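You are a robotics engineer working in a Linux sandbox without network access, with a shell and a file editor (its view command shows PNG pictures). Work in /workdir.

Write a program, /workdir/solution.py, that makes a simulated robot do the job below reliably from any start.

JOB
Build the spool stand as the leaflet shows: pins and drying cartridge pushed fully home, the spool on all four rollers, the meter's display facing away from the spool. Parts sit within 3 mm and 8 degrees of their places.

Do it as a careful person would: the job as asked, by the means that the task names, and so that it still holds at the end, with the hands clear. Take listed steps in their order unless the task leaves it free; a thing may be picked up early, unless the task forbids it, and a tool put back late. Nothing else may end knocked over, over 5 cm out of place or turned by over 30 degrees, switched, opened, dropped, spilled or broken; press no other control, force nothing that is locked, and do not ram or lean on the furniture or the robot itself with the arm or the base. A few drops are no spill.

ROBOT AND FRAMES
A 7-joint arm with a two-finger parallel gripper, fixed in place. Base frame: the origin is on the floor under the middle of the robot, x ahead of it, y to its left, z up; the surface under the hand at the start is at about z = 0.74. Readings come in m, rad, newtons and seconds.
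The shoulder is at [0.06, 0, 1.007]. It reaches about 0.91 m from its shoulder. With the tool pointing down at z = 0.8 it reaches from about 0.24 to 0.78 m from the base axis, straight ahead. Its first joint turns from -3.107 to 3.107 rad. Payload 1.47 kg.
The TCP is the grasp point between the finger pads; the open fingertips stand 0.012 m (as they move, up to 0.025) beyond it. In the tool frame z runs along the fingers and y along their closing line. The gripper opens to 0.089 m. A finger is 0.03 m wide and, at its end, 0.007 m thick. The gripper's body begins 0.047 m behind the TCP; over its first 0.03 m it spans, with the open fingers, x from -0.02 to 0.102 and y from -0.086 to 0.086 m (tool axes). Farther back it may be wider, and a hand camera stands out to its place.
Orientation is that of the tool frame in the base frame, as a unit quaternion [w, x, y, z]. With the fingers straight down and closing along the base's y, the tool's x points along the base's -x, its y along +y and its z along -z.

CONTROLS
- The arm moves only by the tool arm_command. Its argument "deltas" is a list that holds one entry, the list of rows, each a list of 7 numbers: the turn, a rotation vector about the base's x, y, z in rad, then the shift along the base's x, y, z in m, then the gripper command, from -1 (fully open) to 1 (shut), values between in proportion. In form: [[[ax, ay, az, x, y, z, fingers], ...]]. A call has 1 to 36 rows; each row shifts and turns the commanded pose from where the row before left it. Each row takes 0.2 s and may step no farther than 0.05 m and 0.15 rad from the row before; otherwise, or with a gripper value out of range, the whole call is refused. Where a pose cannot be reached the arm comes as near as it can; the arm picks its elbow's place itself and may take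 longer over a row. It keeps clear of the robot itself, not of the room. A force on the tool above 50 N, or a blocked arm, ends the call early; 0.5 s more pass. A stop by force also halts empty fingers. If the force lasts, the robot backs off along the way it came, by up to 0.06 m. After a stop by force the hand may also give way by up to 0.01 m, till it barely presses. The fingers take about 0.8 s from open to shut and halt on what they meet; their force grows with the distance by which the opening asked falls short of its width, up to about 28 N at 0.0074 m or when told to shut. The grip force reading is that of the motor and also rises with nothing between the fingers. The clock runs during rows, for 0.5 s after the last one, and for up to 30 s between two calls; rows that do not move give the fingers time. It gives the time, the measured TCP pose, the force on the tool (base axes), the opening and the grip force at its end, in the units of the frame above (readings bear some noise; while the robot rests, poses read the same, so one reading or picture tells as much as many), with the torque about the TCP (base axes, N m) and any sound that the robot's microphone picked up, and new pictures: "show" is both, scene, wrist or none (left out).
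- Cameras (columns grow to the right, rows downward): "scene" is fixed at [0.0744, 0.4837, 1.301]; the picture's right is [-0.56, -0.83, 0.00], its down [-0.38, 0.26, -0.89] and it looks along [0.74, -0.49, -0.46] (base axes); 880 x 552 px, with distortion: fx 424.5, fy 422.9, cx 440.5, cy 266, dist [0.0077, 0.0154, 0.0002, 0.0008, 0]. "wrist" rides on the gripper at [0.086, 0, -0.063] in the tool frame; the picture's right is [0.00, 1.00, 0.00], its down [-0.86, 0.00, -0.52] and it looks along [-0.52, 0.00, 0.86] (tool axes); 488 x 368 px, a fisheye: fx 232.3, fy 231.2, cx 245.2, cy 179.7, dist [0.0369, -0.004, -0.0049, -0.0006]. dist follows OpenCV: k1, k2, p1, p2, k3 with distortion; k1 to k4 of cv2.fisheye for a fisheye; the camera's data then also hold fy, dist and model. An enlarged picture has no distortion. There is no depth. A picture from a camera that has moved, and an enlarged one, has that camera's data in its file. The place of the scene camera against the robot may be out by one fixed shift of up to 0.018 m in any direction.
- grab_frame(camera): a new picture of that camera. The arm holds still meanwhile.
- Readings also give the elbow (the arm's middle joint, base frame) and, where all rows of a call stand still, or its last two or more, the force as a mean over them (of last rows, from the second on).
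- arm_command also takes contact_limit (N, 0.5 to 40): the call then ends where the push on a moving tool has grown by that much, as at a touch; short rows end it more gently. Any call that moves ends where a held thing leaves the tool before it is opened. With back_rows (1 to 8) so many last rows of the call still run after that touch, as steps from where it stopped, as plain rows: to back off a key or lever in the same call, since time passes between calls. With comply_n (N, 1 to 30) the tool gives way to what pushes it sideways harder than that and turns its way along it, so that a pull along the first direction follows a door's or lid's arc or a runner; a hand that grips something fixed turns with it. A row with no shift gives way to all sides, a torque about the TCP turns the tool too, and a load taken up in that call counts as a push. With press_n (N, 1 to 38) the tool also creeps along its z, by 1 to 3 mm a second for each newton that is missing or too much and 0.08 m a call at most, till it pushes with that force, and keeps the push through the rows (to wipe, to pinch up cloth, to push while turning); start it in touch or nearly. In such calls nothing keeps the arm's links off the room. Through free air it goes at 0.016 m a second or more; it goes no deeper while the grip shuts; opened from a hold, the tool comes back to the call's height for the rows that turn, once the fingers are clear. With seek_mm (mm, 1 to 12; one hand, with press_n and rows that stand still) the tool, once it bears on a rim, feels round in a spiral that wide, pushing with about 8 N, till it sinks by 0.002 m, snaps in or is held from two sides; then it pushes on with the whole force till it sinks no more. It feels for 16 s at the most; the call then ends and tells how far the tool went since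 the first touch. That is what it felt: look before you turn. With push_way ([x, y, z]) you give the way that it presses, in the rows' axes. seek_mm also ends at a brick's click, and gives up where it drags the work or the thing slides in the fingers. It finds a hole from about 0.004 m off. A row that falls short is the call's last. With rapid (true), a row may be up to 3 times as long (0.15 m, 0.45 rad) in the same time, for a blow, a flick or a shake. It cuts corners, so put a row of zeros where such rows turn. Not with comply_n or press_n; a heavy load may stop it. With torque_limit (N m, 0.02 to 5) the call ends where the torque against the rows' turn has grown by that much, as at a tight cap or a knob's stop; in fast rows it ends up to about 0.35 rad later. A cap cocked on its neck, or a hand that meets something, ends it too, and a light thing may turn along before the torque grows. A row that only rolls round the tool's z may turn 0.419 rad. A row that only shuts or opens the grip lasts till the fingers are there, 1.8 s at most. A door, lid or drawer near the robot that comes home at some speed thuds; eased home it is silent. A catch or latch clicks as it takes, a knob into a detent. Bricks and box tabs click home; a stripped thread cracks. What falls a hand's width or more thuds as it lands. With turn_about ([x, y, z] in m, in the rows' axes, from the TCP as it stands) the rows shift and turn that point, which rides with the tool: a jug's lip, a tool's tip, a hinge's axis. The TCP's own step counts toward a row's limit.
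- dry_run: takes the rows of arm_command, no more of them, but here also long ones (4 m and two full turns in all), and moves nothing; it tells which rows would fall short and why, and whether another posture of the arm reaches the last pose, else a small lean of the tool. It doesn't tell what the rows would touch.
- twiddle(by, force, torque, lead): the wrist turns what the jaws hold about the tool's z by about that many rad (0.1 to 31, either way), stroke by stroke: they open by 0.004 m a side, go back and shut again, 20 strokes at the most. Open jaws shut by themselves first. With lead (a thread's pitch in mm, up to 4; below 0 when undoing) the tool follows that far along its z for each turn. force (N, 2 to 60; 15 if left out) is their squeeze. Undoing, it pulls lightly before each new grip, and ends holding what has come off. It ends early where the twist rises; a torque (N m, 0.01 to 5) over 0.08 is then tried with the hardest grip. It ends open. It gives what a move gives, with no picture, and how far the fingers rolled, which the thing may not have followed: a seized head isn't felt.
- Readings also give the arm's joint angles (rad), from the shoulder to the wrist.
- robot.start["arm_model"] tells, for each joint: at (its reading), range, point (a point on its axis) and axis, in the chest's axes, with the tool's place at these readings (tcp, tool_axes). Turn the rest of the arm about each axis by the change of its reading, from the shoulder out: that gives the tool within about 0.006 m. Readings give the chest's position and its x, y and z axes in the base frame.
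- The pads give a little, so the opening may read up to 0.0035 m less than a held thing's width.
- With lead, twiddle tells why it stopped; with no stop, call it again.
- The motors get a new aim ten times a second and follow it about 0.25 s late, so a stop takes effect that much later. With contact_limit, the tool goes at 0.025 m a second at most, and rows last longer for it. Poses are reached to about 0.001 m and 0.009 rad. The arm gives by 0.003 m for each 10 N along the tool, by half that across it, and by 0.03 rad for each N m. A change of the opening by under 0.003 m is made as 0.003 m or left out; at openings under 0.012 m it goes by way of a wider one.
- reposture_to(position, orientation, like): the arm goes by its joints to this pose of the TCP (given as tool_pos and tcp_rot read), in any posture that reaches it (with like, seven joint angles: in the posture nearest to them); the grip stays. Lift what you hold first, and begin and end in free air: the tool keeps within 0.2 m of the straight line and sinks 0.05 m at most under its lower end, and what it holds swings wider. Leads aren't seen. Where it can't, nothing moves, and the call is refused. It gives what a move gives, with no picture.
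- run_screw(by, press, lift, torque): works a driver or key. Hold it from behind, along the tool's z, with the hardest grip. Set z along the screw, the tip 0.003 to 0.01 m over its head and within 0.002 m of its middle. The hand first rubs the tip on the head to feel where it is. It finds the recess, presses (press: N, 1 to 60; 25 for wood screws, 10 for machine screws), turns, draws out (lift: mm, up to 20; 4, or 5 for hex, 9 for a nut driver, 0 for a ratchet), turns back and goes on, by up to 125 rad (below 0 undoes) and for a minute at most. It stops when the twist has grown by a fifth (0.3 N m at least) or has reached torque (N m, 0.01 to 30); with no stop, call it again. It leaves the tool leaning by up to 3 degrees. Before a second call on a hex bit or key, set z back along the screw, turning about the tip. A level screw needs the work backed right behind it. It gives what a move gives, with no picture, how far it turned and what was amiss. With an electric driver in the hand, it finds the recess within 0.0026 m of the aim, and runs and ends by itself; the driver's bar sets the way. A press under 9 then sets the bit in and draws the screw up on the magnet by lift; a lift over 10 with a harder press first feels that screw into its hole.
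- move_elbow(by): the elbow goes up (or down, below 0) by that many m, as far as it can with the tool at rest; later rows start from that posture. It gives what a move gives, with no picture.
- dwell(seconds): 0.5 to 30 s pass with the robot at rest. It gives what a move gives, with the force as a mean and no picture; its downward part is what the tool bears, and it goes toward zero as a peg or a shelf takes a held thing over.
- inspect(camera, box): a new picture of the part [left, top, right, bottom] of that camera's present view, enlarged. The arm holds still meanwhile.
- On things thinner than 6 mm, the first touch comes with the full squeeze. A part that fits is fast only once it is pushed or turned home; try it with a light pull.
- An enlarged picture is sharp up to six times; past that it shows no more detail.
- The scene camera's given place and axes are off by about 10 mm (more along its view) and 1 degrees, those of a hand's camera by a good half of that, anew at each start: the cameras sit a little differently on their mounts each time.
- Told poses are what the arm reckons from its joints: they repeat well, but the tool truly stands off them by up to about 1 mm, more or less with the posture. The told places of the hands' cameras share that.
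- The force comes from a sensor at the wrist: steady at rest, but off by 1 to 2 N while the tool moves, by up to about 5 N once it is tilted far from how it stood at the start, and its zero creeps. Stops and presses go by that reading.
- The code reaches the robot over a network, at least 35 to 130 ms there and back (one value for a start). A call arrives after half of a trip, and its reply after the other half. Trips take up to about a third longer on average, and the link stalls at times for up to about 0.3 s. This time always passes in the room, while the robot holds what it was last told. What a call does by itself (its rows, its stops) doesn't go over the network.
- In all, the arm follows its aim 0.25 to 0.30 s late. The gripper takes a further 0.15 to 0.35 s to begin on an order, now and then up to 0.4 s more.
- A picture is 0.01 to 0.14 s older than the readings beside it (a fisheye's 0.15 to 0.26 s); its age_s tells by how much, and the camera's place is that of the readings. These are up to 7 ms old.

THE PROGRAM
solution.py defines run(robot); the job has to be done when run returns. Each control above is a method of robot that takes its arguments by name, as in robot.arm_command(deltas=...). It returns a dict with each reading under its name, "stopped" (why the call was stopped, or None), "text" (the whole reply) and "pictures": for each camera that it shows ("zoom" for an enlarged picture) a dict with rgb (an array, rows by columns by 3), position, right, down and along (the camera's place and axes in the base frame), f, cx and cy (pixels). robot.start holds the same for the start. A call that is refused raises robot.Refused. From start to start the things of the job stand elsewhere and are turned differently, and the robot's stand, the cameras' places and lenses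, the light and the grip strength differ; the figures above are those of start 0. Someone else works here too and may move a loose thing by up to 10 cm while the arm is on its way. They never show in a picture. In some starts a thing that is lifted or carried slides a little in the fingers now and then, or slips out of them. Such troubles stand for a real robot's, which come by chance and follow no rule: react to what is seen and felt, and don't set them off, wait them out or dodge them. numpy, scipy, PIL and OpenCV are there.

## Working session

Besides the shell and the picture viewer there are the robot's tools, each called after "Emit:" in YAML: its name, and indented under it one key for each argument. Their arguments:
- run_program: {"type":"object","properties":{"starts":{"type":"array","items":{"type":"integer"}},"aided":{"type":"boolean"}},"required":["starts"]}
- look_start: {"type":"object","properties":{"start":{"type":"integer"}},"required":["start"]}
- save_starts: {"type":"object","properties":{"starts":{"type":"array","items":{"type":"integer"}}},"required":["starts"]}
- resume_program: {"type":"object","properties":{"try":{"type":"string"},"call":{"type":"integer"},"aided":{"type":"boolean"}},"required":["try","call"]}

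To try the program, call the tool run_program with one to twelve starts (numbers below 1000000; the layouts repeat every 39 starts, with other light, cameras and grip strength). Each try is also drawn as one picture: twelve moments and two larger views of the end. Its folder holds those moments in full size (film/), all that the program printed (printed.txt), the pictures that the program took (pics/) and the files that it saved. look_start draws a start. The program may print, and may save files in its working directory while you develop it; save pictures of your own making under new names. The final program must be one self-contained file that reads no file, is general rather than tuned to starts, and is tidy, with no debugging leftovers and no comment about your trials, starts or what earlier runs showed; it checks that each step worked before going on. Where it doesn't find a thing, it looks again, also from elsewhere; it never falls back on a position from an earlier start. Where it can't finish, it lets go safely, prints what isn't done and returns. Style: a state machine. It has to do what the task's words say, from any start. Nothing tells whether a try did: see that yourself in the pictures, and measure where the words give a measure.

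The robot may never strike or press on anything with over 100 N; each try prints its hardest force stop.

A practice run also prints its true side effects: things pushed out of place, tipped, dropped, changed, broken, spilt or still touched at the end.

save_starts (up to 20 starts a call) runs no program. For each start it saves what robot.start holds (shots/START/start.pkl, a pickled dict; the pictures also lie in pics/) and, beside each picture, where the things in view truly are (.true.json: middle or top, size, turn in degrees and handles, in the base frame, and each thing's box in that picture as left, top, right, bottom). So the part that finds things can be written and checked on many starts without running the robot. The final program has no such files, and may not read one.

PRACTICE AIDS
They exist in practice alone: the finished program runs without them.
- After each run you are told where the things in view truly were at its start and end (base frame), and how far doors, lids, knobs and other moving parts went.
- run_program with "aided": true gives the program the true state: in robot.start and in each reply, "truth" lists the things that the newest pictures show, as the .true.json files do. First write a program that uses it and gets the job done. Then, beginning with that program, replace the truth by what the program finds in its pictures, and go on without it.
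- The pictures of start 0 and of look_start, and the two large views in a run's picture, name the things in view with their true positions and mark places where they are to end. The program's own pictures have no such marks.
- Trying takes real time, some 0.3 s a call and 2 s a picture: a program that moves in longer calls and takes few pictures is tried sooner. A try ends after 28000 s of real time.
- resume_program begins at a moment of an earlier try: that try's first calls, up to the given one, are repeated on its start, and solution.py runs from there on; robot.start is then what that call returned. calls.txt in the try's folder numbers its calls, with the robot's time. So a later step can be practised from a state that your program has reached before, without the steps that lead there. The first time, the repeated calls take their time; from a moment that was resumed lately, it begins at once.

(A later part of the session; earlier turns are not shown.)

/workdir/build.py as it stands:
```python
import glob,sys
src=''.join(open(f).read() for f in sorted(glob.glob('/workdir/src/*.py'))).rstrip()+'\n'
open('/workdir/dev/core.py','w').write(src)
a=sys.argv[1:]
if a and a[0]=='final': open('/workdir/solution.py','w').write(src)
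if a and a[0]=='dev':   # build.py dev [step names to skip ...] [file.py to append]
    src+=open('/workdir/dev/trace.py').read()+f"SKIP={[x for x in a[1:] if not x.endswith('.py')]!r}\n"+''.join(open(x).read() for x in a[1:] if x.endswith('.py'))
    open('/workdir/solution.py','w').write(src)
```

```bash
cd /workdir; cat src/b_shapes.py; cat dev/t14.py dev/mc.py dev/lay.py dev/plan_all.py
```

```text
# ---------------------------------------------------------------- shapes (drawn in mm)

BLUE, ORANGE, YELLOW, GREEN, BLACK, RED, WHITE, MAT, PLAIN = range(9)


def box(xs, ys, zs):
    return np.array([[x, y, z] for x in xs for y in ys for z in zs], float)


def ring(radius, x, n=32):
    a = (np.arange(n) + 0.5) * 2 * math.pi / n
    return np.c_[np.full(n, x), radius * np.cos(a), radius * np.sin(a)]


def lathe(profile, n=32):
    return np.vstack([ring(radius, x, n) for x, radius in profile])


def rounded(width, length, radius, z, n=4):
    return np.array([[sx * (width / 2 - radius) + radius * math.cos(a),
                      sy * (length / 2 - radius) + radius * math.sin(a), z]
                     for k, (sx, sy) in enumerate([(1, 1), (-1, 1), (-1, -1), (1, -1)])
                     for a in np.linspace(k, k + 1, n + 1) * math.pi / 2])


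def rectangle(a, b, z):
    return np.array([[-a, -b, z], [a, -b, z], [a, b, z], [-a, b, z]], float)


class Shape:
    """Convex solids of known colours and lines drawn on them, with points along all edges."""

    def __init__(self, solids, lines=(), step=1.5):
        self.tones, self.planes, self.corners = [], [], []
        edges = []
        for tone, points in solids:
            hull = ConvexHull(points)
            normals = hull.equations[:, :3]
            self.tones.append(tone)
            self.planes.append(np.unique(np.round(hull.equations, 5), axis=0) * [1, 1, 1, MM])
            self.corners.append(points[hull.vertices] * MM)
            for i, neighbours in enumerate(hull.neighbors):
                for k, j in enumerate(neighbours):
                    bend = normals[i] @ normals[j]
                    if j > i and bend < 0.99999:
                        a, b = points[np.delete(hull.simplices[i], k)]
                        edges.append((a, b, normals[i], normals[j], bend < 0.85, tone))
        for points, normal in lines:
            edges += [(a, b, normal, normal, True, PLAIN) for a, b in zip(points, np.roll(points, -1, 0))]
        a, b, side0, side1, sharp, tone = map(np.array, zip(*edges))
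        length = norm(b - a, axis=1)
        count = np.maximum(1, np.round(length / step)).astype(int)
        e = np.repeat(np.arange(len(count)), count)
        share = (np.concatenate([np.arange(n) for n in count]) + 0.5) / count[e]
        self.points = (a[e] + (b - a)[e] * share[:, None]) * MM
        self.along = ((b - a) / length[:, None])[e]
        self.side0, self.side1, self.sharp, self.tone = side0[e], side1[e], sharp[e], tone[e]
        self.length = (length / count)[e] * MM
        self.hull = np.vstack(self.corners)
        self.middle = (self.hull.min(0) + self.hull.max(0)) / 2
        self.radius = norm(self.hull - self.middle, axis=1).max()
        self.sparse = self.points[np.unique(np.round(self.points / (2.5 * step * MM)), axis=0, return_index=True)[1]]
        centres = [c.mean(0) for c in self.corners]
        self.balls = [(m, norm(c - m, axis=1).max()) for c, m in zip(self.corners, centres)]

    def crosses(self, points, eye, start=0.0, grow=-1e-4, tone=None):
        """Which of the lines from the points to the eye pass through a solid."""
        ray = eye - points
        hit = np.zeros(len(points), bool)
        for planes, own, (centre, radius) in zip(self.planes, self.tones, self.balls):
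            if tone is not None and own != tone:
                continue
            near = norm(np.cross(centre - points, ray), axis=1) < (radius + 2 * abs(grow)) * norm(ray, axis=1)
            i = np.flatnonzero(near & ~hit)
            rate = ray[i] @ planes[:, :3].T
            rate[rate == 0] = 1e-12
            t = (grow - points[i] @ planes[:, :3].T - planes[:, 3]) / rate
            hit[i] = np.where(rate < 0, t, start).max(1, initial=start) < np.where(rate > 0, t, 1).min(1, initial=1)
        return hit

    def gaps(self, points, cap):
        """How far each point lies outside the solids, up to cap; below zero inside."""
        gap = np.full(len(points), cap)
        for planes, (centre, radius) in zip(self.planes, self.balls):
            i = np.flatnonzero(norm(points - centre, axis=1) < radius + cap)
            if len(i):
                gap[i] = np.minimum(gap[i], (points[i] @ planes[:, :3].T + planes[:, 3]).max(1))
        return gap


FORK_ROWS = (-15, 65)
FORK_X, FORK_OUTSIDE, AXLE_Z = 20.5, 33, 43.5
PLATE_Z = 11.5
GUIDE_SOCKET, METER_SOCKET = (-30, -77), (28, -77)


def base_shape():
    plate = [rounded(118, 198, 11, PLATE_Z), rounded(120, 200, 12, PLATE_Z - 1), rounded(120, 200, 12, 3.5)]
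    solids, lines = [np.vstack(plate)], []
    for y in FORK_ROWS:
        for s in (-1, 1):
            solids.append(box((s * 13.9, s * 27.1), (y - 10.5, y + 10.5), (PLATE_Z, 30.8)))
            for a, b in ((9, 13.9), (27.1, FORK_OUTSIDE)):
                eye = [(s * a, 7.9), (s * (a + 0.6), 8.5), (s * (b - 0.6), 8.5), (s * b, 7.9)]
                solids.append(lathe(eye, 24) + [0, y, AXLE_Z])
                solids.append(np.vstack([box((s * a, s * b), (y - 11, y + 11), (PLATE_Z,)),
                                         box((s * a, s * b), (y - 6.5, y + 6.5), (38,))]))
                lines += [(ring(4.8, s * x, 16) + [0, y, AXLE_Z], X * s * way) for x, way in ((a, -1), (b, 1))]
    for (x, y), a, b, z in ((METER_SOCKET, 15.3, 8.3, 19.5), (GUIDE_SOCKET, 12.3, 9.3, 23.5)):
        solids.append(box((x - a, x + a), (y - b, y + b), (PLATE_Z, z)))
        lines.append((rectangle(a - 2.05, b - 2.05, z) + [x, y, 0], Z))
    return Shape([(BLUE, s) for s in solids], lines)


def roller_shape():
    solids = [lathe([(s * 6, 15), (s * 4.8, 15), (s * 3, 12.5)]) for s in (-1, 1)]
    solids.append(lathe([(-3.5, 12.5), (3.5, 12.5)]))
    lines = [(ring(radius, s * 6), X * s) for s in (-1, 1) for radius in (11, 6)]
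    return Shape([(ORANGE, s) for s in solids], lines, 1)


def pin_shape():
    return Shape([(YELLOW, lathe([(-19, 7), (-18, 8), (-6.5, 8), (-6, 7.5)])),
                  (PLAIN, lathe([(-7, 3.95), (17, 3.95), (19, 1.95)]))], step=1)


def guide_shape():
    eye = lathe([(-5.5, 10.5), (-5, 11), (5, 11), (5.5, 10.5)])[:, [1, 0, 2]] + [0, 0, 26]
    lines = [(ring(4, s * 5.5, 16)[:, [1, 0, 2]] + [0, 0, 26], Y * s) for s in (-1, 1)]
    return Shape([(GREEN, box((-9, 9), (-6, 6), (-37, 20))), (GREEN, eye)], lines)


def meter_shape():
    body = np.vstack([box((-16, 16), (-5, 5), (-6, 14)), box((-14, 14), (-7, 7), (-6, 14)),
                      box((-14, 14), (-5, 5), (-8, 16))])
    tab, display = box((-12, 12), (-5, 5), (-16, -7)), box((-12, 12), (-7.35, -6), (-2, 12))
    return Shape([(BLACK, body), (BLACK, tab), (PLAIN, display)], step=1)


def spool_shape():
    flanges = [(BLACK, lathe([(s * 21.8, 70), (s * 19.6, 70)], 48)) for s in (-1, 1)]
    lines = [(ring(26.2, s * 21.8), X * s) for s in (-1, 1)]
    return Shape(flanges + [(RED, lathe([(-20.5, 60), (20.5, 60)], 48))], lines, 3)


def cartridge_shape():
    solids = [lathe([(-29.4, 11), (-28.4, 12), (-12.5, 12)]), lathe([(-13.5, 29), (-10.5, 29)]),
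              lathe([(-11.5, 25), (26.5, 25), (29.5, 22)])]
    return Shape([(WHITE, s) for s in solids], [(ring(12.2, -13.5), -X)])


def tip_depth(opening):
    """How far the fingertips stand beyond the TCP: they swing on 55 mm links."""
    return math.sqrt(0.055 ** 2 - (opening / 2 - 0.00894) ** 2) - 0.02974


def finger_solids(opening):
    y, z = opening / 2 / MM, tip_depth(opening) / MM
    solids = []
    for s in (-1, 1):
        for half, inner, outer, end in ((15, 0, 2.2, -0.5), (16, 2, 6.5, 0.4)):
            outline = rounded(2 * half, 39, 3, 0, 3)[:, [0, 2, 1]] + [0, 0, z + end - 19.5]
            solids.append(np.vstack([outline + [0, s * (y + d), 0] for d in (inner, outer)]))
        solids.append(np.vstack([box((-8, 8), (s * (y + 6), s * (y + 12.5)), (z - 39, z - 11)),
                                 box((-4, 4), (s * (y + 6), s * (y + 12.5)), (z - 6,))]))
    return solids


def body_solids(opening):
    y, z = opening / 2 / MM, tip_depth(opening) / MM
    solids = [np.vstack([box((-21, 21), (-46, 46), (-47,)), box((-24, 24), (-52, 52), (-53,)),
                         box((-38, 38), (-52, 52), (-150,))])]
    for s in (-1, 1):
        solids.append(np.vstack([box((-15, 15), (s * (y + 3), s * (y + 18)), (z - 35, z - 48)),
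                                 box((-15, 15), (s * (y / 2 + 10), s * (y + 42)), (z - 62,))]))
        solids.append(box((-8, 8), (s * 30, s * (y / 1.6 + 59)), (z - 60, z - 100)))
    return solids


def wrist_solids():
    camera = np.vstack([box((68,), (-22, 22), (-70,)), box((102,), (-22, 22), (-50,)),
                        box((90,), (-22, 22), (-108,)), box((124,), (-22, 22), (-88,))])
    stalk = np.vstack([box((20,), (-12, 12), (-105, -145)), box((95,), (-12, 12), (-75, -110))])
    wrist = lathe([(-150, 52), (-190, 125), (-300, 125)], 12)[:, [1, 2, 0]]
    return [camera, stalk, box((-58, -20), (-28, 28), (-82, -130)), wrist]


Hand = namedtuple("Hand", "seen fingers bulk")


@functools.lru_cache(None)
def hand_shapes(millimetres):
    """The hand at an opening: what its camera sees of it, its fingers, and all that lies behind them."""
    fingers, body = finger_solids(millimetres * MM), body_solids(millimetres * MM)
    return Hand(*(Shape([(BLACK, solid) for solid in solids], step=step)
                  for solids, step in ((fingers + body, 5), (fingers, 1.2), (body + wrist_solids(), 4))))


def leaflet_shape():
    """The room that the leaflet takes up behind the middle of its lower edge."""
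    return Shape([(WHITE, np.vstack([box((-235, 235), (-8, 200), (0,)), box((-235, 235), (140, 200), (270,))]))], step=6)


BASE = base_shape()
LEAFLET = leaflet_shape()


from lay import *
for kind,rest in((GUIDE,1),(GUIDE,2),(METER,1),(METER,2),(METER,3)):
  for k in (0,18):
    w=world(k); step=[s for s in STEPS if s.kind is kind][0]
    for s in STEPS[:[x.name for x in STEPS].index(step.name)+1]:
        th=[t for t in w.loose if t.kind is s.kind][0]; w.loose.remove(th); w.empty_holders+=th.holder()
        if s is not step: w.seated[s.name]=s.seat
    r=kind.rests[rest]; out=[]
    p={0:(.42,.3),18:(.45,-.12)}[k]
    for yaw in range(0,360,45):
        th=Thing(kind,level((*p,TABLE+r.height*MM),math.radians(yaw))@pose(r.rotation),True); w.loose.append(th); out.append('%.1f'%w.grasping(th,w.goal(step))[2]); w.loose.remove(th)
    print(kind.name,rest,k,out,len(w.bare_spots))
    if k==0: print('   place',[('%d'%(g.width*1e3),'%.0f'%math.degrees(angle(g.T[:3,2],-Z)),'%.1f'%w.placing(kind,w.goal(step),inv(g.T),g.opening)[1]) for g in kind.grips if g.opening>g.width+.01 and angle(g.T[:3,2],-Z)>.7 and g.T[2,0]>0])
import sys,time; sys.path.insert(0,'/workdir/dev')
from lay import *
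kind,N={k.name:k for k in KINDS}[sys.argv[1]],int(sys.argv[2]); nr=int(sys.argv[3]) if len(sys.argv)>3 else 9; span=float(sys.argv[4]) if len(sys.argv)>4 else 1
def one(seed):
    rng=np.random.default_rng(seed)
    while 1:
        k=rng.integers(39); w=world(k); steps=[s for s in STEPS if s.kind is kind]; step=steps[rng.integers(len(steps))]
        if (d:=w.drawing()) is not None: w.base=moved(w.base,d)
        for s in STEPS[:[x.name for x in STEPS].index(step.name)+1]:
            th=[t for t in w.loose if t.kind is s.kind][0]; w.loose.remove(th); w.empty_holders+=th.holder()
            if s is not step: w.seated[s.name]=s.seat
        p=np.r_[rng.uniform(-.1,.1),rng.uniform(-.14,.14),0]*span; on=abs(p[0])<.055 and abs(p[1])<.095
        ri=rng.integers(min(len(kind.rests),nr)); r=kind.rests[ri]
        T=level(apply(w.base,p)+Z*(r.height+PLATE_Z*on)*MM,rng.uniform(0,6.3))@pose(r.rotation)
        if gap_between(kind.shape,moved(T,Z*.001),w.solids())>0: break
    th=Thing(kind,T,True); w.loose.append(th); t0=time.time(); g,_,c=w.grasping(th,w.goal(step)); out='none' if g is None else 'regrasp' if c>=REGRASP else 'direct'
    if out=='regrasp':
        w.loose.remove(th); ways=w.layings(kind,inv(g.T),g.opening)
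        if next((T for thing,T in itertools.islice(ways,30) if w.grasping(thing,w.goal(step))[2]<REGRASP),None) is None: out='stuck'
    return (int(ri),'on' if on else 'off',out),time.time()-t0,(seed,int(k),int(ri),step.name[-1],np.round(p[:2]*1e3).astype(int).tolist(),round(math.degrees(wrap(heading(T[:3,0])-heading(w.base[:3,0])))))
if __name__=='__main__':
    from multiprocessing import Pool
    R=Pool(2).map(one,range(N),1); print(sorted(Counter(r[0] for r in R).items()),'mean %.1f max %.1f s'%(np.mean([r[1] for r in R]),max(r[1] for r in R))); print([(r[0][2],*r[2]) for r in R if r[0][2] in('none','stuck')][:16])
import sys,json,os; sys.path.insert(0,'/workdir/dev')
from rv import *
NM={'orange roller':ROLLER,'yellow axle pin':PIN,'small red spool':SPOOL,'white drying cartridge':CARTRIDGE,'green filament guide':GUIDE,'damp meter':METER}
def truth(k):
    L=[]
    for f in sorted(glob.glob(f'/workdir/shots/{k}/pics/*.true.json')):
        for t in json.load(open(f))['things']:
            if not any(t['name']==u['name'] and t['centre']==u['centre'] for u in L): L.append(t)
    return L
def world(k):
    st=pickle.load(open(f'/workdir/shots/{k}/start.pkl','rb')); w=World(Chain(st)); L=truth(k)
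    for t in L:
        c,y=np.array(t['centre']),math.radians(t['yaw'])
        if t['name']=='roller stand base': w.base=level((*c[:2],TABLE),y)
        elif t['name'] in NM:
            K=NM[t['name']]
            if K is METER and t['tilt']>45: w.loose.append(Thing(K,level(c,y)@pose(ON_END),True)); continue
            if K is PIN:
                r=min((np.array(u['centre']) for u in L if u['name']=='orange roller'),key=lambda p:norm(p-c))
                y+=math.pi*(turn(Z*y)[:,0]@(r-c)<0)
            if K is CARTRIDGE:
                r=[u for u in L if u['name']=='cartridge rest']
                if r: y=math.radians(r[0]['yaw']+180)
            w.loose.append(Thing(K,level(c,y+(math.pi/2 if K is ROLLER else 0)),True,bool(K.holder)))
    f=f'/workdir/shots/{k}/table.pkl'
    if not os.path.exists(f):
        pickle.dump(map_table([View(p,table_gain(p['rgb'],np.ones(3,np.float32))) for n,p in st['pictures'].items() if n=='scene']),open(f,'wb'))
    w.table,w.bare_spots,w.leaflet=pickle.load(open(f,'rb'))
    return w
from lay import *
import time
def plan(k):
    w=world(k); out=[]; t0=time.time()
    for step in STEPS:
        goal=w.goal(step); things=[t for t in w.loose if t.kind is step.kind]
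        if not things: out.append('  ?  '); w.seated[step.name]=step.seat; continue
        g,T,c,th=min([(*w.grasping(t,goal),t) for t in things],key=lambda p:p[2]+apart(p[3].T,goal)[0])
        out.append('%5.1f'%c); w.loose.remove(th); w.empty_holders+=th.holder(); w.seated[step.name]=step.seat
    print(k,'r%.2f'%norm(w.base[:2,3]),'L' if w.leaflet is not None else '-',' '.join(out),'%.0fs'%(time.time()-t0),flush=True)
if __name__=='__main__':
    from multiprocessing import Pool
    Pool(2).map(plan,eval(sys.argv[1]) if len(sys.argv)>1 else range(39),1)
```

```bash
cd /workdir; python3 build.py dev; cat dev/trace.py; cd dev; OMP_NUM_THREADS=1 timeout 500 python3 plan_all.py "[0,5,8,14,19,22,33,36,37]"
```

```text
# ================= development trace =================
import pickle as _pk, time as _tm, sys as _sys, traceback as _tb
np.set_printoptions(suppress=True,precision=3,linewidth=170)
_F=[None]; _IMS=[]
def _log(*a):
    if _F[0] is None: _F[0]=open('trace.txt','w')
    print(*a,file=_F[0],flush=True)
def _show(T): return f"{np.round(T[:3,3]*1e3,1)} {np.round(Rotation.from_matrix(T[:3,:3]).as_euler('xyz',True),1)}"
_NAMES={id(BASE):'base',**{id(k.shape):k.name for k in KINDS}}
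def _note(f,tag):
    v=f.views[0]; im=np.clip(v.rgb,0,255).astype(np.uint8); o=Outline(v,f.shape,f.T,f.others)
    for u,a,b in zip(o.pixels,o.rim,o.outer):
        cv2.circle(im,tuple(np.round(u*16).astype(int).tolist()),12,(255,0,255) if b else (255,255,0) if a else (0,255,255),-1,cv2.LINE_AA,4)
    n=_NAMES[id(f.shape)]; _IMS.append((f"{n} {f.score:.2f}",cv2.imencode('.jpg',im)[1]))
    _log(f"   #{len(_IMS)-1} {tag} {n}",_show(f.T),'d',np.round(change(f.guess,f.T)*1e3,1),'m%.2f s%.2f c%.2f seen%.2f = %.2f'%(f.match,f.sharp,f.colour,f.seen,f.score))
    return f
_bf,_id,_send,_dl,_mt,_rf=best_fit,identify,Arm.send,display_agrees,map_table,refit
_Q=[0]
def best_fit(*a,**k):
    f=_bf(*a,**k); return f if _Q[0] else _note(f,_sys._getframe(1).f_code.co_name)
def refit(v,thing,*a):
    f=_rf(v,thing,*a)
    if _Q[0]: _Q.append((f,thing))
    return f
def identify(*a,**k):
    _Q[:]=[1]; r=_id(*a,**k); L=sorted(_Q[1:],key=lambda p:-p[0].score-.1*p[1].settled); _Q[:]=[0]
    _note(L[0][0],'identify'); _log('     settled',L[0][1].settled,'stored',L[0][1].stored,'others',[(round(f.score,2),round(f.T[2,3]*1e3-740)) for f,t in L[1:5]]); return r
def display_agrees(view,T):
    side=np.sign(apply(inv(T),view.eye)[1]); face=np.array([(x,7*side,z) for x in np.linspace(-10,10,15) for z in np.linspace(0,10,8)])*MM
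    r=_dl(view,T); _log('   display',r,side,sample(view.tone(BLACK),view.project(apply(T,face))[None]).mean()); _IMS.append(('disp',cv2.imencode('.jpg',np.clip(view.rgb,0,255).astype(np.uint8))[1])); return r
def map_table(views):
    r=_mt(views); _log('   leaflet',None if r is None or r[-1] is None else _show(r[-1]))
    for v in views: _IMS.append(('frame',cv2.imencode('.jpg',np.clip(v.rgb,0,255).astype(np.uint8))[1]))
    return r
_vw=Eyes.view; _PICS=[]
def _v(self,picture):
    v=_vw(self,picture); _PICS.append((_N[0],len(_IMS),{k:(cv2.imencode('.png',x)[1] if k=='rgb' else x) for k,x in picture.items()},self.gain,self.mount_error,{k:self.arm.reading[k] for k in('tool_pos','opening')})); return v
Eyes.view=_v
def _s(self,steps,**k):
    ok=_send(self,steps,**k); R=self.reading; e=change(self.aim,self.tool)*1e3; gf=R['grip_force']
    extra=[l for l in R['text'].split('\n') if l.split(':')[0] not in('time','tool_pos','tcp_rot','force','mean force','moment','opening','grip_force','joint angles','elbow','chest position','chest axes',"joints allow a turn about the tool's z of",'truth') and 'as much as was asked' not in l]
    _log('  c%d t%.0f'%(_N[0],R['time']),len(steps),np.round(self.tool[:3,3]*1e3,1),'e',np.round(e[:3],1),'%.0f'%norm(e[3:]),'F',R['force'],'w%.1f/%.0f'%(R['opening']*1e3,gf),'q3 %.1f q7 %.1f'%(self.joints[2],self.joints[6]),'' if ok else 'STOP',*extra)
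    if 'left the tool' in R['text']:
        for _ in range(4):
            g=self.robot.grab_frame(camera='scene'); _IMS.append(('slip',cv2.imencode('.jpg',g['pictures']['scene']['rgb'])[1])); _log('   slip pic',len(_IMS)-1,g.get('time'))
    return ok
Arm.send=_s
_N=[0]
class _Count:
    def __init__(s,r): s._r=r
    def __getattr__(s,n):
        f=getattr(s._r,n)
        if n in('start','Refused'): return f
        def g(**k):
            _N[0]+=1; return f(**k)
        return g
def run(robot):
    job=Job(_Count(robot)); state=job.locate; snaps={}; t0=_tm.time()
    try:
        while state:
            _log(f"== {state.__name__} {job.step and job.step.name} c{_N[0]} cpu{_tm.process_time():.0f} real{_tm.time()-t0:.0f}"+(f" held {_show(job.held)}" if job.held is not None else ''))
            if state.__name__=='choose':
                for s in STEPS:
                    if any(s.name.startswith(x) for x in SKIP): job.world.seated.setdefault(s.name,s.seat)
            w=job.world; snaps[_N[0],state.__name__]=dict(base=w.base,leaflet=w.leaflet,table=w.table,bare_spots=w.bare_spots,seated=dict(w.seated),loose=[(t.kind.name,t.T,t.settled,t.stored) for t in w.loose],empty=[(next(k.name for k in KINDS if k.holder is s),T) for s,T in w.empty_holders],aim=job.arm.aim,joints=job.arm.joints,held=job.held,step=job.step and job.step.name)
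            state=job.perform(state)
    finally:
        _pk.dump(_IMS,open('ims.pkl','wb')); _pk.dump((snaps,{k:v for k,v in robot.start.items() if k!='pictures'}),open('snaps.pkl','wb')); _pk.dump(_PICS,open('views.pkl','wb'))
0 r0.47 L   0.1   0.1   0.1   0.1   0.1   0.1   0.1   0.1   0.2   0.1   0.8   0.7 3s
5 r0.65 L   0.1   0.1   0.1   0.1   0.1   1.2   0.1   1.7   0.2   0.0   0.8  20.4 4s
8 r0.56 L   0.1   0.1   0.1   0.1   0.1   0.1   0.1   0.1   2.0   0.0   0.9   0.8 3s
14 r0.68 L   0.1   0.1   0.1   0.3   0.1   0.1   0.1   0.3   6.1   8.9   1.7   0.8 4s
19 r0.65 L   0.1   0.1   0.1   0.2   0.1   0.1   0.2   0.2   0.6   5.3   0.9   0.7 4s
22 r0.67 L   0.1   0.1   0.0   0.1   0.1   0.2   0.1   0.1   0.6   0.2   1.2   2.0 3s
36 r0.65 L   0.1   0.1   0.1   0.1   0.1   0.1   0.2   0.1   0.2  21.0   1.2   2.3 3s
33 r0.71 L   0.1   0.1   0.1   1.0   1.1   0.1   0.4   0.1   0.6   0.2   1.2   2.3 6s
37 r0.71 L   0.1   0.1   0.2   0.2   0.2   0.2   0.3   0.2   0.2   8.8   1.0   0.8 4s
```

Emit:
run_program:
  starts: [0,5,14,22]

```text
start 0: the program ran to its end; ended at 925 s after 475 calls; force stops 0; side effects: ss chock tipped; picture: runs/027_start0/film.png
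truly, at the start (base frame, m): roller stand base middle [0.468, -0.073, 0.766], turned -93.0 degrees; orange roller middle [0.33, 0.058, 0.764], turned 1.0 degrees; yellow axle pin middle [0.329, 0.127, 0.764], turned 91.0 degrees; orange roller middle [0.386, 0.058, 0.764], turned 1.0 degrees; yellow axle pin middle [0.385, 0.127, 0.764], turned 91.0 degrees; orange roller middle [0.331, -0.196, 0.764], turned 2.0 degrees; yellow axle pin middle [0.333, -0.265, 0.764], turned 92.0 degrees; orange roller middle [0.387, -0.194, 0.764], turned 2.0 degrees; yellow axle pin middle [0.389, -0.263, 0.764], turned 92.0 degrees; small red spool middle [0.6, 0.188, 0.828], turned -91.0 degrees; white drying cartridge middle [0.505, -0.227, 0.776], turned 73.0 degrees; green filament guide middle [0.441, -0.385, 0.782], turned -79.0 degrees; damp meter middle [0.6, -0.402, 0.756], turned -148.0 degrees; roller holder middle [0.358, 0.098, 0.751], turned -89.0 degrees; cartridge rest middle [0.506, -0.223, 0.748], turned -107.0 degrees; spool chock middle [0.6, 0.188, 0.756], turned -88.0 degrees
truly, at the end (base frame, m): roller stand base middle [0.471, -0.101, 0.766], turned -108.0 degrees; orange roller middle [0.54, -0.102, 0.783], turned -18.0 degrees; yellow axle pin middle [0.542, -0.096, 0.784], turned 162.0 degrees; orange roller middle [0.463, -0.077, 0.783], turned -18.0 degrees; yellow axle pin middle [0.466, -0.071, 0.784], turned 162.0 degrees; orange roller middle [0.527, -0.141, 0.783], turned -13.0 degrees; yellow axle pin middle [0.525, -0.148, 0.784], turned -18.0 degrees; orange roller middle [0.451, -0.116, 0.783], turned -18.0 degrees; yellow axle pin middle [0.449, -0.122, 0.784], turned -18.0 degrees; small red spool middle [0.495, -0.109, 0.855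], turned -18.0 degrees; white drying cartridge middle [0.492, -0.12, 0.854], turned -34.0 degrees; green filament guide middle [0.408, -0.049, 0.789], turned -108.0 degrees; damp meter middle [0.389, -0.104, 0.768], turned -108.0 degrees; spool chock middle [0.559, -0.078, 0.78], turned 73.0 degrees; cartridge rest middle [0.506, -0.223, 0.748], turned -107.0 degrees; leaflet middle [0.82, 0.047, 0.873], turned -92.0 degrees
Fitted: roller 1, 0.1 mm and 0.1 degrees off.
Fitted: roller 2, 0.4 mm and 0.2 degrees off.
Fitted: roller 3, 0.3 mm and 0.1 degrees off.
Fitted: roller 4, 0.5 mm and 0.2 degrees off.
Fitted: pin 1, 0.0 mm and 0.2 degrees off.
Fitted: pin 2, 0.0 mm and 0.0 degrees off.
Fitted: pin 3, 0.1 mm and 0.2 degrees off.
Fitted: pin 4, 0.0 mm and 0.1 degrees off.
Fitted: guide, 0.2 mm and 0.7 degrees off.
Fitted: meter, 0.8 mm and 0.3 degrees off.
Fitted: spool, 0.3 mm and 0.4 degrees off.
Fitted: cartridge, 0.2 mm and 0.1 degrees off.
Not done: roller 3, pin 3.

start 5: the program ran to its end; ended at 687 s after 365 calls; force stops 0; side effects: none; picture: runs/027_start5/film.png
truly, at the start (base frame, m): roller stand base middle [0.471, 0.445, 0.766], turned 47.0 degrees; orange roller middle [0.304, 0.328, 0.764], turned 71.0 degrees; yellow axle pin middle [0.239, 0.351, 0.764], turned 160.0 degrees; orange roller middle [0.323, 0.38, 0.764], turned 71.0 degrees; yellow axle pin middle [0.258, 0.404, 0.764], turned 160.0 degrees; orange roller middle [0.446, 0.194, 0.764], turned 21.0 degrees; yellow axle pin middle [0.472, 0.13, 0.764], turned 112.0 degrees; orange roller middle [0.498, 0.215, 0.764], turned 21.0 degrees; yellow axle pin middle [0.524, 0.151, 0.764], turned 112.0 degrees; small red spool middle [0.325, 0.577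, 0.828], turned -21.0 degrees; white drying cartridge middle [0.645, 0.316, 0.776], turned 170.0 degrees; green filament guide middle [0.59, 0.017, 0.782], turned -58.0 degrees; damp meter middle [0.709, 0.16, 0.756], turned 35.0 degrees; roller holder middle [0.487, 0.167, 0.751], turned -68.0 degrees; guide holder middle [0.565, 0.002, 0.746], turned -58.0 degrees; roller holder middle [0.276, 0.367, 0.751], turned -20.0 degrees
truly, at the end (base frame, m): roller stand base middle [0.448, 0.435, 0.766], turned 47.0 degrees; orange roller middle [0.472, 0.439, 0.783], turned -40.0 degrees; yellow axle pin middle [0.477, 0.444, 0.784], turned 137.0 degrees; orange roller middle [0.444, 0.409, 0.783], turned -43.0 degrees; yellow axle pin middle [0.44, 0.405, 0.784], turned 137.0 degrees; orange roller middle [0.414, 0.494, 0.783], turned 138.0 degrees; orange roller middle [0.386, 0.464, 0.783], turned 137.0 degrees; yellow axle pin middle [0.381, 0.459, 0.784], turned 137.0 degrees; small red spool middle [0.429, 0.451, 0.855], turned -42.0 degrees; white drying cartridge middle [0.437, 0.459, 0.853], turned -43.0 degrees; green filament guide middle [0.483, 0.36, 0.789], turned 47.0 degrees; damp meter middle [0.523, 0.403, 0.768], turned 47.0 degrees; roller holder middle [0.276, 0.367, 0.751], turned -20.0 degrees; roller holder middle [0.487, 0.167, 0.751], turned -68.0 degrees; cartridge rest middle [0.641, 0.317, 0.748], turned -10.0 degrees; spool chock middle [0.325, 0.577, 0.756], turned -19.0 degrees
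Fitted: roller 1, 0.1 mm and 0.3 degrees off.
Fitted: roller 2, 0.1 mm and 0.2 degrees off.
Fitted: roller 3, 0.1 mm and 0.1 degrees off.
Fitted: roller 4, 0.1 mm and 0.1 degrees off.
Fitted: pin 1, 0.1 mm and 0.2 degrees off.
Fitted: pin 2, 0.1 mm and 0.4 degrees off.
Fitted: pin 3, 0.1 mm and 0.3 degrees off.
Fitted: pin 4, 0.1 mm and 0.5 degrees off.
Fitted: guide, 0.9 mm and 0.4 degrees off.
Fitted: meter, 0.3 mm and 0.3 degrees off.
Fitted: spool, 0.5 mm and 0.2 degrees off.
Fitted: cartridge, 0.2 mm and 0.1 degrees off.
The spool stand is built.

start 14: the program ran to its end; ended at 722 s after 374 calls; force stops 0; side effects: none; picture: runs/027_start14/film.png
truly, at the start (base frame, m): roller stand base middle [0.387, 0.56, 0.766], turned 140.0 degrees; orange roller middle [0.136, 0.61, 0.764], turned 47.0 degrees; yellow axle pin middle [0.085, 0.657, 0.764], turned 137.0 degrees; orange roller middle [0.174, 0.651, 0.764], turned 47.0 degrees; yellow axle pin middle [0.123, 0.698, 0.764], turned 137.0 degrees; orange roller middle [0.366, 0.334, 0.764], turned 49.0 degrees; yellow axle pin middle [0.418, 0.289, 0.764], turned 140.0 degrees; orange roller middle [0.402, 0.377, 0.764], turned 49.0 degrees; yellow axle pin middle [0.454, 0.332, 0.764], turned 140.0 degrees; small red spool middle [0.229, 0.765, 0.828], turned -51.0 degrees; white drying cartridge middle [0.573, 0.516, 0.776], turned 138.0 degrees; green filament guide middle [0.634, 0.372, 0.782], turned -27.0 degrees; damp meter middle [0.517, 0.364, 0.756], turned 45.0 degrees; roller holder middle [0.414, 0.329, 0.751], turned -40.0 degrees; guide holder middle [0.621, 0.345, 0.746], turned -27.0 degrees; cartridge rest middle [0.569, 0.519, 0.748], turned -42.0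 degrees
truly, at the end (base frame, m): roller stand base middle [0.373, 0.531, 0.766], turned 140.0 degrees; orange roller middle [0.315, 0.495, 0.783], turned -132.0 degrees; yellow axle pin middle [0.31, 0.499, 0.784], turned 50.0 degrees; orange roller middle [0.367, 0.556, 0.783], turned 50.0 degrees; yellow axle pin middle [0.362, 0.56, 0.784], turned 50.0 degrees; small red spool middle [0.358, 0.511, 0.855], turned -130.0 degrees; white drying cartridge middle [0.349, 0.519, 0.854], turned -125.0 degrees; green filament guide middle [0.446, 0.571, 0.789], turned 140.0 degrees; damp meter middle [0.401, 0.608, 0.768], turned 140.0 degrees; roller holder middle [0.125, 0.657, 0.751], turned -43.0 degrees; spool chock middle [0.23, 0.764, 0.756], turned -48.0 degrees; cartridge rest middle [0.569, 0.519, 0.748], turned -42.0 degrees; roller holder middle [0.396, 0.31, 0.751], turned -31.0 degrees; leaflet middle [0.61, 0.744, 0.873], turned -53.0 degrees; guide holder middle [0.621, 0.345, 0.746], turned -27.0 degrees
Fitted: roller 1, 0.2 mm and 0.6 degrees off.
Fitted: roller 2, 0.4 mm and 0.2 degrees off.
Fitted: roller 3, 0.4 mm and 0.1 degrees off.
Fitted: roller 4, 0.3 mm and 0.3 degrees off.
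Fitted: pin 1, 0.0 mm and 0.1 degrees off.
Fitted: pin 2, 0.0 mm and 0.2 degrees off.
Fitted: pin 3, 0.0 mm and 0.1 degrees off.
Fitted: pin 4, 0.1 mm and 0.3 degrees off.
Fitted: guide, 0.6 mm and 0.3 degrees off.
Fitted: meter, 0.3 mm and 0.3 degrees off.
Fitted: spool, 0.8 mm and 0.2 degrees off.
Fitted: cartridge, 0.2 mm and 0.1 degrees off.
The spool stand is built.

start 22: the program ran to its end; ended at 817 s after 413 calls; force stops 0; side effects: none; picture: runs/027_start22/film.png
truly, at the start (base frame, m): roller stand base middle [0.437, 0.509, 0.766], turned 79.0 degrees; orange roller middle [0.168, 0.514, 0.764], turned 36.0 degrees; yellow axle pin middle [0.128, 0.57, 0.764], turned 125.0 degrees; orange roller middle [0.214, 0.546, 0.764], turned 36.0 degrees; yellow axle pin middle [0.174, 0.602, 0.764], turned 125.0 degrees; orange roller middle [0.459, 0.257, 0.764], turned 43.0 degrees; yellow axle pin middle [0.506, 0.207, 0.764], turned 133.0 degrees; orange roller middle [0.5, 0.296, 0.764], turned 43.0 degrees; yellow axle pin middle [0.547, 0.245, 0.764], turned 133.0 degrees; small red spool middle [0.328, 0.729, 0.828], turned -25.0 degrees; white drying cartridge middle [0.601, 0.329, 0.776], turned 131.0 degrees; green filament guide middle [0.708, 0.304, 0.782], turned -10.0 degrees; damp meter middle [0.667, 0.301, 0.756], turned -80.0 degrees; roller holder middle [0.507, 0.247, 0.751], turned -47.0 degrees; cartridge rest middle [0.598, 0.332, 0.748], turned -49.0 degrees; roller holder middle [0.168, 0.563, 0.751], turned -55.0 degrees
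truly, at the end (base frame, m): roller stand base middle [0.416, 0.475, 0.766], turned 80.0 degrees; orange roller middle [0.348, 0.467, 0.783], turned 158.0 degrees; yellow axle pin middle [0.347, 0.46, 0.784], turned -8.0 degrees; orange roller middle [0.427, 0.452, 0.783], turned -10.0 degrees; yellow axle pin middle [0.426, 0.446, 0.784], turned 170.0 degrees; small red spool middle [0.391, 0.48, 0.855], turned 170.0 degrees; white drying cartridge middle [0.401, 0.344, 0.768], turned -127.0 degrees; green filament guide middle [0.487, 0.432, 0.789], turned 80.0 degrees; damp meter middle [0.497, 0.489, 0.768], turned 80.0 degrees; roller holder middle [0.507, 0.248, 0.751], turned -46.0 degrees; cartridge rest middle [0.598, 0.332, 0.748], turned -49.0 degrees; spool chock middle [0.43, 0.591, 0.756], turned -78.0 degrees; roller holder middle [0.168, 0.563, 0.751], turned -55.0 degrees; guide holder middle [0.702, 0.274, 0.746], turned -10.0 degrees
Fitted: roller 1, 0.3 mm and 0.0 degrees off.
Fitted: roller 2, 0.4 mm and 0.1 degrees off.
Fitted: roller 3, 0.5 mm and 0.0 degrees off.
Fitted: roller 4, 0.5 mm and 0.0 degrees off.
Fitted: pin 1, 0.1 mm and 0.1 degrees off.
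Fitted: pin 2, 0.1 mm and 0.0 degrees off.
Fitted: pin 3, 0.1 mm and 0.1 degrees off.
Fitted: pin 4, 0.1 mm and 0.2 degrees off.
Fitted: guide, 0.9 mm and 0.1 degrees off.
Fitted: meter, 0.5 mm and 0.3 degrees off.
Fitted: spool, 0.5 mm and 0.3 degrees off.
Not done: cartridge.
```

View /workdir/runs/027_start0/film.png

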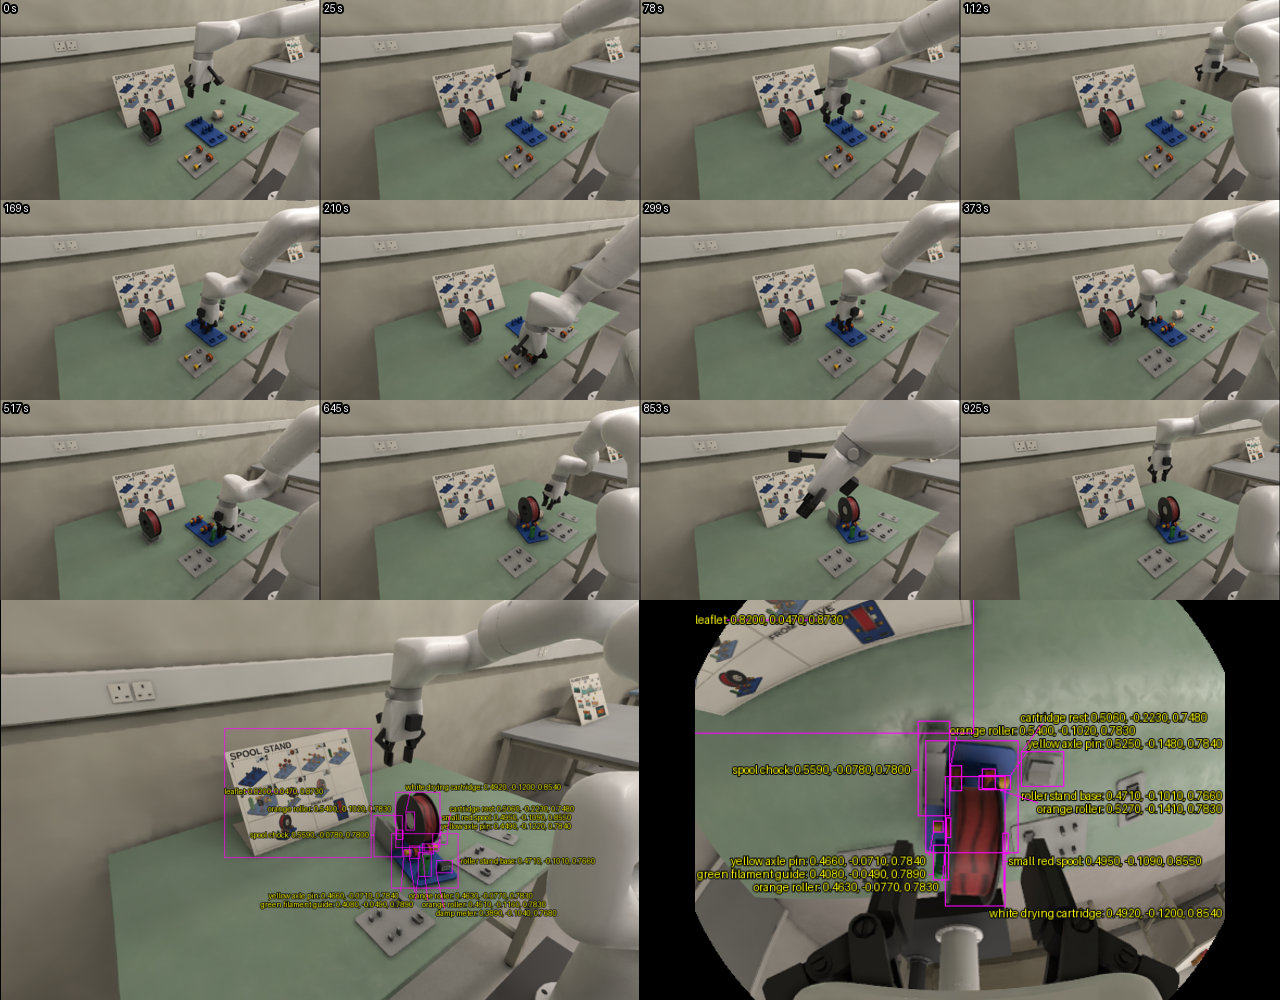

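```bash
cd /workdir; cat dev/tr.sh; grep -n "^== " runs/027_start0/trace.txt | awk '{print $1,$2,$3,$4,$5}' | tail -42 | tr '\n' ';'
```

```text
#!/bin/bash
# tr.sh [run prefix|-] [from-regex] [to-regex]
if [ "$1" = "-" ] || [ -z "$1" ]; then d=$(ls -d /workdir/runs/* | tail -1); else d=$(ls -d /workdir/runs/$1* | head -1); fi
awk -v a="${2:-.}" -v b="${3:-ZZZZ}" 'f&&$0~b{exit} $0~a{f=1} f' $d/trace.txt | sed -E 's/ q3 [-0-9.]+//; s/ cpu[0-9]+ real[0-9]+//; s/ +/ /g; s/\[ /[/g; s/ \]/]/g' | cut -c1-${W:-260}
469:== carry spool c289 cpu64;474:== set_down spool c291 cpu65;480:== survey spool c296 cpu66;492:== choose spool c309 cpu71;493:== reach spool c309 cpu71;498:== grasp spool c313 cpu71;501:== carry spool c315 cpu71;506:== survey spool c317 cpu72;516:== carry spool c328 cpu75;520:== align spool c330 cpu75;524:== lower_in spool c332 cpu75;529:== release spool c335 cpu76;532:== check spool c337 cpu76;535:== choose spool c338 cpu76;536:== reach cartridge c338 cpu77;541:== grasp cartridge c342 cpu77;544:== carry cartridge c344 cpu77;549:== align cartridge c346 cpu77;554:== slide_in cartridge c348 cpu78;572:== release cartridge c357 cpu80;575:== check cartridge c359 cpu80;578:== press_home cartridge c360 cpu81;587:== check cartridge c368 cpu81;590:== choose cartridge c369 cpu81;591:== review None c369 cpu81;626:== choose None c381 cpu85;627:== survey roller 3 c381;635:== choose roller 3 c391;636:== survey roller 3 c391;643:== choose roller 3 c399;644:== survey roller 3 c399;660:== choose roller 3 c420;661:== survey roller 3 c420;676:== choose roller 3 c439;677:== survey roller 3 c439;689:== choose roller 3 c457;690:== survey roller 3 c457;704:== choose roller 3 c474;705:== survey roller 3 c474;706:== give_up roller 3 c474;707:== park roller 3 c474;709:== report roller 3 c475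;
```

```bash
cd /workdir; dev/tr.sh 027_start0 "== reach spool" "== align spool" | head -50; python3 - <<'E'
import json,glob
for f in glob.glob('/workdir/shots/0/pics/*.true.json'):
    for t in json.load(open(f))['things']:
        if 'chock' in t['name'] or 'spool' in t['name'] or 'rest' in t['name']: print(t)
E
```

```text
== reach spool c283
 c284 t523 1 [391.1 -94.6 845.2] e [0. 0.1 0.2] 2 F [-0.2, -0.3, -0.5] w55.9/0 q7 1.3 
 c285 t527 17 [599.8 186.8 954.] e [-0.4 0.2 -0.4] 4 F [-0.3, 0.1, -0.5] w55.9/0 q7 0.4 
 c286 t529 2 [600.2 186.5 929.6] e [-0. -0.1 0.2] 5 F [-0.3, -0.1, -0.7] w55.9/0 q7 0.4 
 #167 refit spool [600.2 188.4 827.3] [0. -0.1 92.1] d [-0. 1.4 1.5 -1.5 -0.1 -1.1] m1.39 s0.89 c0.74 seen1.00 = 1.26
== grasp spool c287
 c288 t532 6 [600.2 187.9 880.8] e [-0. -0.4 -0.2] 7 F [-0.1, 0.0, -0.2] w55.9/0 q7 0.4 
 c289 t534 1 [600.3 188.1 880.9] e [0.1 -0.2 -0.1] 8 F [-0.4, 0.0, -0.5] w43.9/16 q7 0.4 
== carry spool c289 held [0. 0. 53.7] [-180. 0. -90.]
 c290 t539 21 [494.6 -72. 928.7] e [-0.1 -0.3 0.2] 8 F [-0.5, -0.1, -3.7] w43.9/17 q7 -0.1 
 #168 sight_held spool [494.7 -72. 875.4] [0. -0.4 88.3] d [0.1 -0.1 0.4 6.4 -0.2 -3.2] m0.16 s0.52 c0.61 seen0.99 = 0.82
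 #169 sight_held spool [490.5 -71.7 866.8] [-2. 0.8 89.4] d [-4. 0.3 -8.2 -14.2 0.4 16.1] m0.43 s0.51 c0.28 seen0.96 = 0.65
 #170 sight_held spool [496.3 -72. 874.3] [-48. -0.7 88.6] d [1.7 -0.1 -0.7 10.5 -0.3 1.8] m0.84 s0.59 c0.60 seen0.96 = 0.89
== set_down spool c291 held [0. 0. 53.7] [-180. 0. -90.]
 c292 t544 16 [491.9 70.5 880.1] e [1.9 0.5 4.4] 19 F [0.7, -0.3, 2.8] w43.9/17 q7 -1.4 
 c293 t545 2 [492.2 71.8 879.] e [2.2 1.8 3.3] 18 F [0.7, 0.9, 8.6] w43.9/17 q7 -1.4 
 c294 t546 14 [492.3 72.4 878.9] e [2.3 2.4 3.2] 17 F [-0.4, 0.1, -2.3] w43.9/16 q7 -1.4 STOP
 c295 t547 1 [492.3 72.5 878.9] e [2.3 2.5 3.2] 18 F [-1.0, 0.3, -0.3] w55.9/0 q7 -1.4 
 c296 t549 6 [492.1 71.5 929.7] e [2.1 1.5 4.] 18 F [-0.2, -0.3, -0.5] w55.6/0 q7 -1.4 
== survey spool c296
 c297 t554 20 [408.5 149.9 1103.7] e [3.2 1.9 3.1] 22 F [-0.1, -0.4, 0.0] w55.6/0 q7 -0.3 
 c299 t556 2 [404.9 148.8 1100.8] e [-0.4 0.8 0.2] 7 F [-0.2, -0.3, 0.0] w55.6/0 q7 -0.1 
 c301 t559 9 [426.1 -64.4 1100.6] e [-0.5 0. 0.] 7 F [0.0, -0.5, -0.4] w55.6/0 q7 -0.0 
 c303 t561 9 [342.7 -260.7 1100.1] e [-0.8 0.3 -0.5] 7 F [0.3, -0.4, -0.6] w55.6/0 q7 0.1 
 c305 t563 2 [343.9 -260.6 1101.2] e [0.4 0.4 0.6] 8 F [0.2, -0.6, -1.0] w55.6/0 q7 0.0 
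 #171 find_base base [471.1 -71.8 740.6] [0. 0. -91.9] d [0.8 0.7 0.6 0. -0. -33.3] m1.25 s0.79 c0.93 seen1.00 = 1.26
 leaflet [730. 50. 740.] [0. 0. -90.]
 c307 t571 23 [510. 409.5 1100.7] e [0.4 -0.3 0.1] 6 F [-0.5, 0.0, -0.1] w55.6/0 q7 -0.8 
 c308 t575 3 [509.3 409.4 1032.5] e [-0.3 -0.4 0.5] 6 F [-0.2, -0.3, -0.2] w55.6/0 q7 -0.8 
 #175 identify spool [506.2 341.1 810.] [0. -0. -1.1] d [-0.9 -0.2 0. 0. -0. -19.6] m0.94 s0.88 c0.58 seen1.00 = 1.18
 settled True stored False others [(np.float64(1.18), 70), (np.float64(1.18), 70), (np.float64(0.76), 70), (np.float64(0.72), 83)]
== choose spool c309
== reach spool c309
 c310 t579 1 [509.3 409.5 1032.6] e [-0.3 -0.3 0.6] 6 F [-0.3, -0.2, -0.3] w55.6/0 q7 -0.8 
 c311 t580 4 [506.4 340.7 1032.4] e [0.2 -0.4 0.4] 7 F [-0.5, -0.2, -0.2] w55.9/0 q7 -0.8 
 c312 t586 4 [505.9 340.4 914.] e [-0.3 -0.7 0.3] 7 F [-0.3, -0.1, -0.3] w55.6/0 q7 -0.8 
 #176 refit spool [505.8 341. 809.8] [0. 0. -1.1] d [-0.4 -0.1 -0.2 0. 0. 0.3] m1.43 s0.88 c0.65 seen1.00 = 1.21
== grasp spool c313
 c314 t589 5 [506.3 340.7 863.9] e [0.5 -0.3 0.4] 7 F [-0.2, -0.1, -0.2] w55.6/0 q7 -0.8 
 c315 t591 1 [506.1 340.6 863.7] e [0.3 -0.4 0.2] 7 F [0.0, -0.1, -0.4] w43.9/17 q7 -0.8 
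== carry spool c315 held [-0. 0. 53.7] [-180. 0. 90.]
 c316 t598 29 [494.6 -71.4 929.1] e [-0.1 0.3 0.6] 8 F [-2.3, 2.8, 0.0] w43.9/17 q7 -0.1 
 #177 sight_held spool [494.5 -71. 874.9] [-0.1 0.4 -92.] d [-0. -0. -0.5 -0.1 0. -3.7] m0.57 s0.55 c0.54 seen1.00 = 0.81
 #178 sight_held spool [491.9 -70.9 874.6] [-0.1 0.7 -91.3] d [-2.6 0.2 -0.8 4.6 -0.2 8.9] m0.60 s0.85 c0.72 seen0.98 = 1.21
 #179 sight_base base [471.1 -75.5 740.] [0. 0. -94.5] d [1.4 -4.7 0. 0. -0. -10.2] m0.10 s0.30 c0.40 seen0.24 = 0.50
== survey spool c317 held [-2.6 -0.1 54.5] [-180. -0.3 89.5]
 c318 t602 13 [405. 147.5 1100.1] e [-0.3 -0.5 -0.5] 2 F [0.1, -0.2, -3.0] w43.9/17 q7 -0.0 
 c320 t604 9 [426.5 -65.1 1100.6] e [-0.1 -0.7 0.] 3 F [0.1, -0.2, -3.4] w43.9/17 q7 0.0 
 c322 t607 9 [343.8 -261.5 1101.2] e [0.3 -0.5 0.6] 4 F [0.1, -0.6, -3.9] w43.9/16 q7 0.1 
 c324 t609 2 [343.4 -260.6 1099.9] e [-0.1 0.4 -0.7] 7 F [0.4, -0.7, -4.1] w43.9/16 q7 0.1 
{'name': 'small red spool', 'centre': [0.6, 0.188, 0.828], 'size': [0.14, 0.14, 0.044], 'yaw': -91.0, 'tilt': 90, 'foot_top_z': [0.758, 0.898], 'box': [345, 168, 423, 269]}
{'name': 'cartridge rest', 'centre': [0.506, -0.223, 0.748], 'size': [0.054, 0.052, 0.016], 'yaw': -107.0, 'tilt': 0, 'foot_top_z': [0.74, 0.756], 'box': [94, 118, 127, 157]}
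{'name': 'spool chock', 'centre': [0.6, 0.188, 0.756], 'size': [0.08, 0.1, 0.031], 'yaw': -88.0, 'tilt': 0, 'foot_top_z': [0.74, 0.771], 'box': [334, 158, 384, 215]}
{'name': 'small red spool', 'centre': [0.6, 0.188, 0.828], 'size': [0.14, 0.14, 0.044], 'yaw': -91.0, 'tilt': 90, 'foot_top_z': [0.758, 0.898], 'box': [382, 300, 445, 383]}
{'name': 'cartridge rest', 'centre': [0.506, -0.223, 0.748], 'size': [0.054, 0.052, 0.016], 'yaw': -107.0, 'tilt': 0, 'foot_top_z': [0.74, 0.756], 'box': [581, 322, 615, 337]}
{'name': 'spool chock', 'centre': [0.6, 0.188, 0.756], 'size': [0.08, 0.1, 0.031], 'yaw': -88.0, 'tilt': 0, 'foot_top_z': [0.74, 0.771], 'box': [383, 358, 445, 402]}
```

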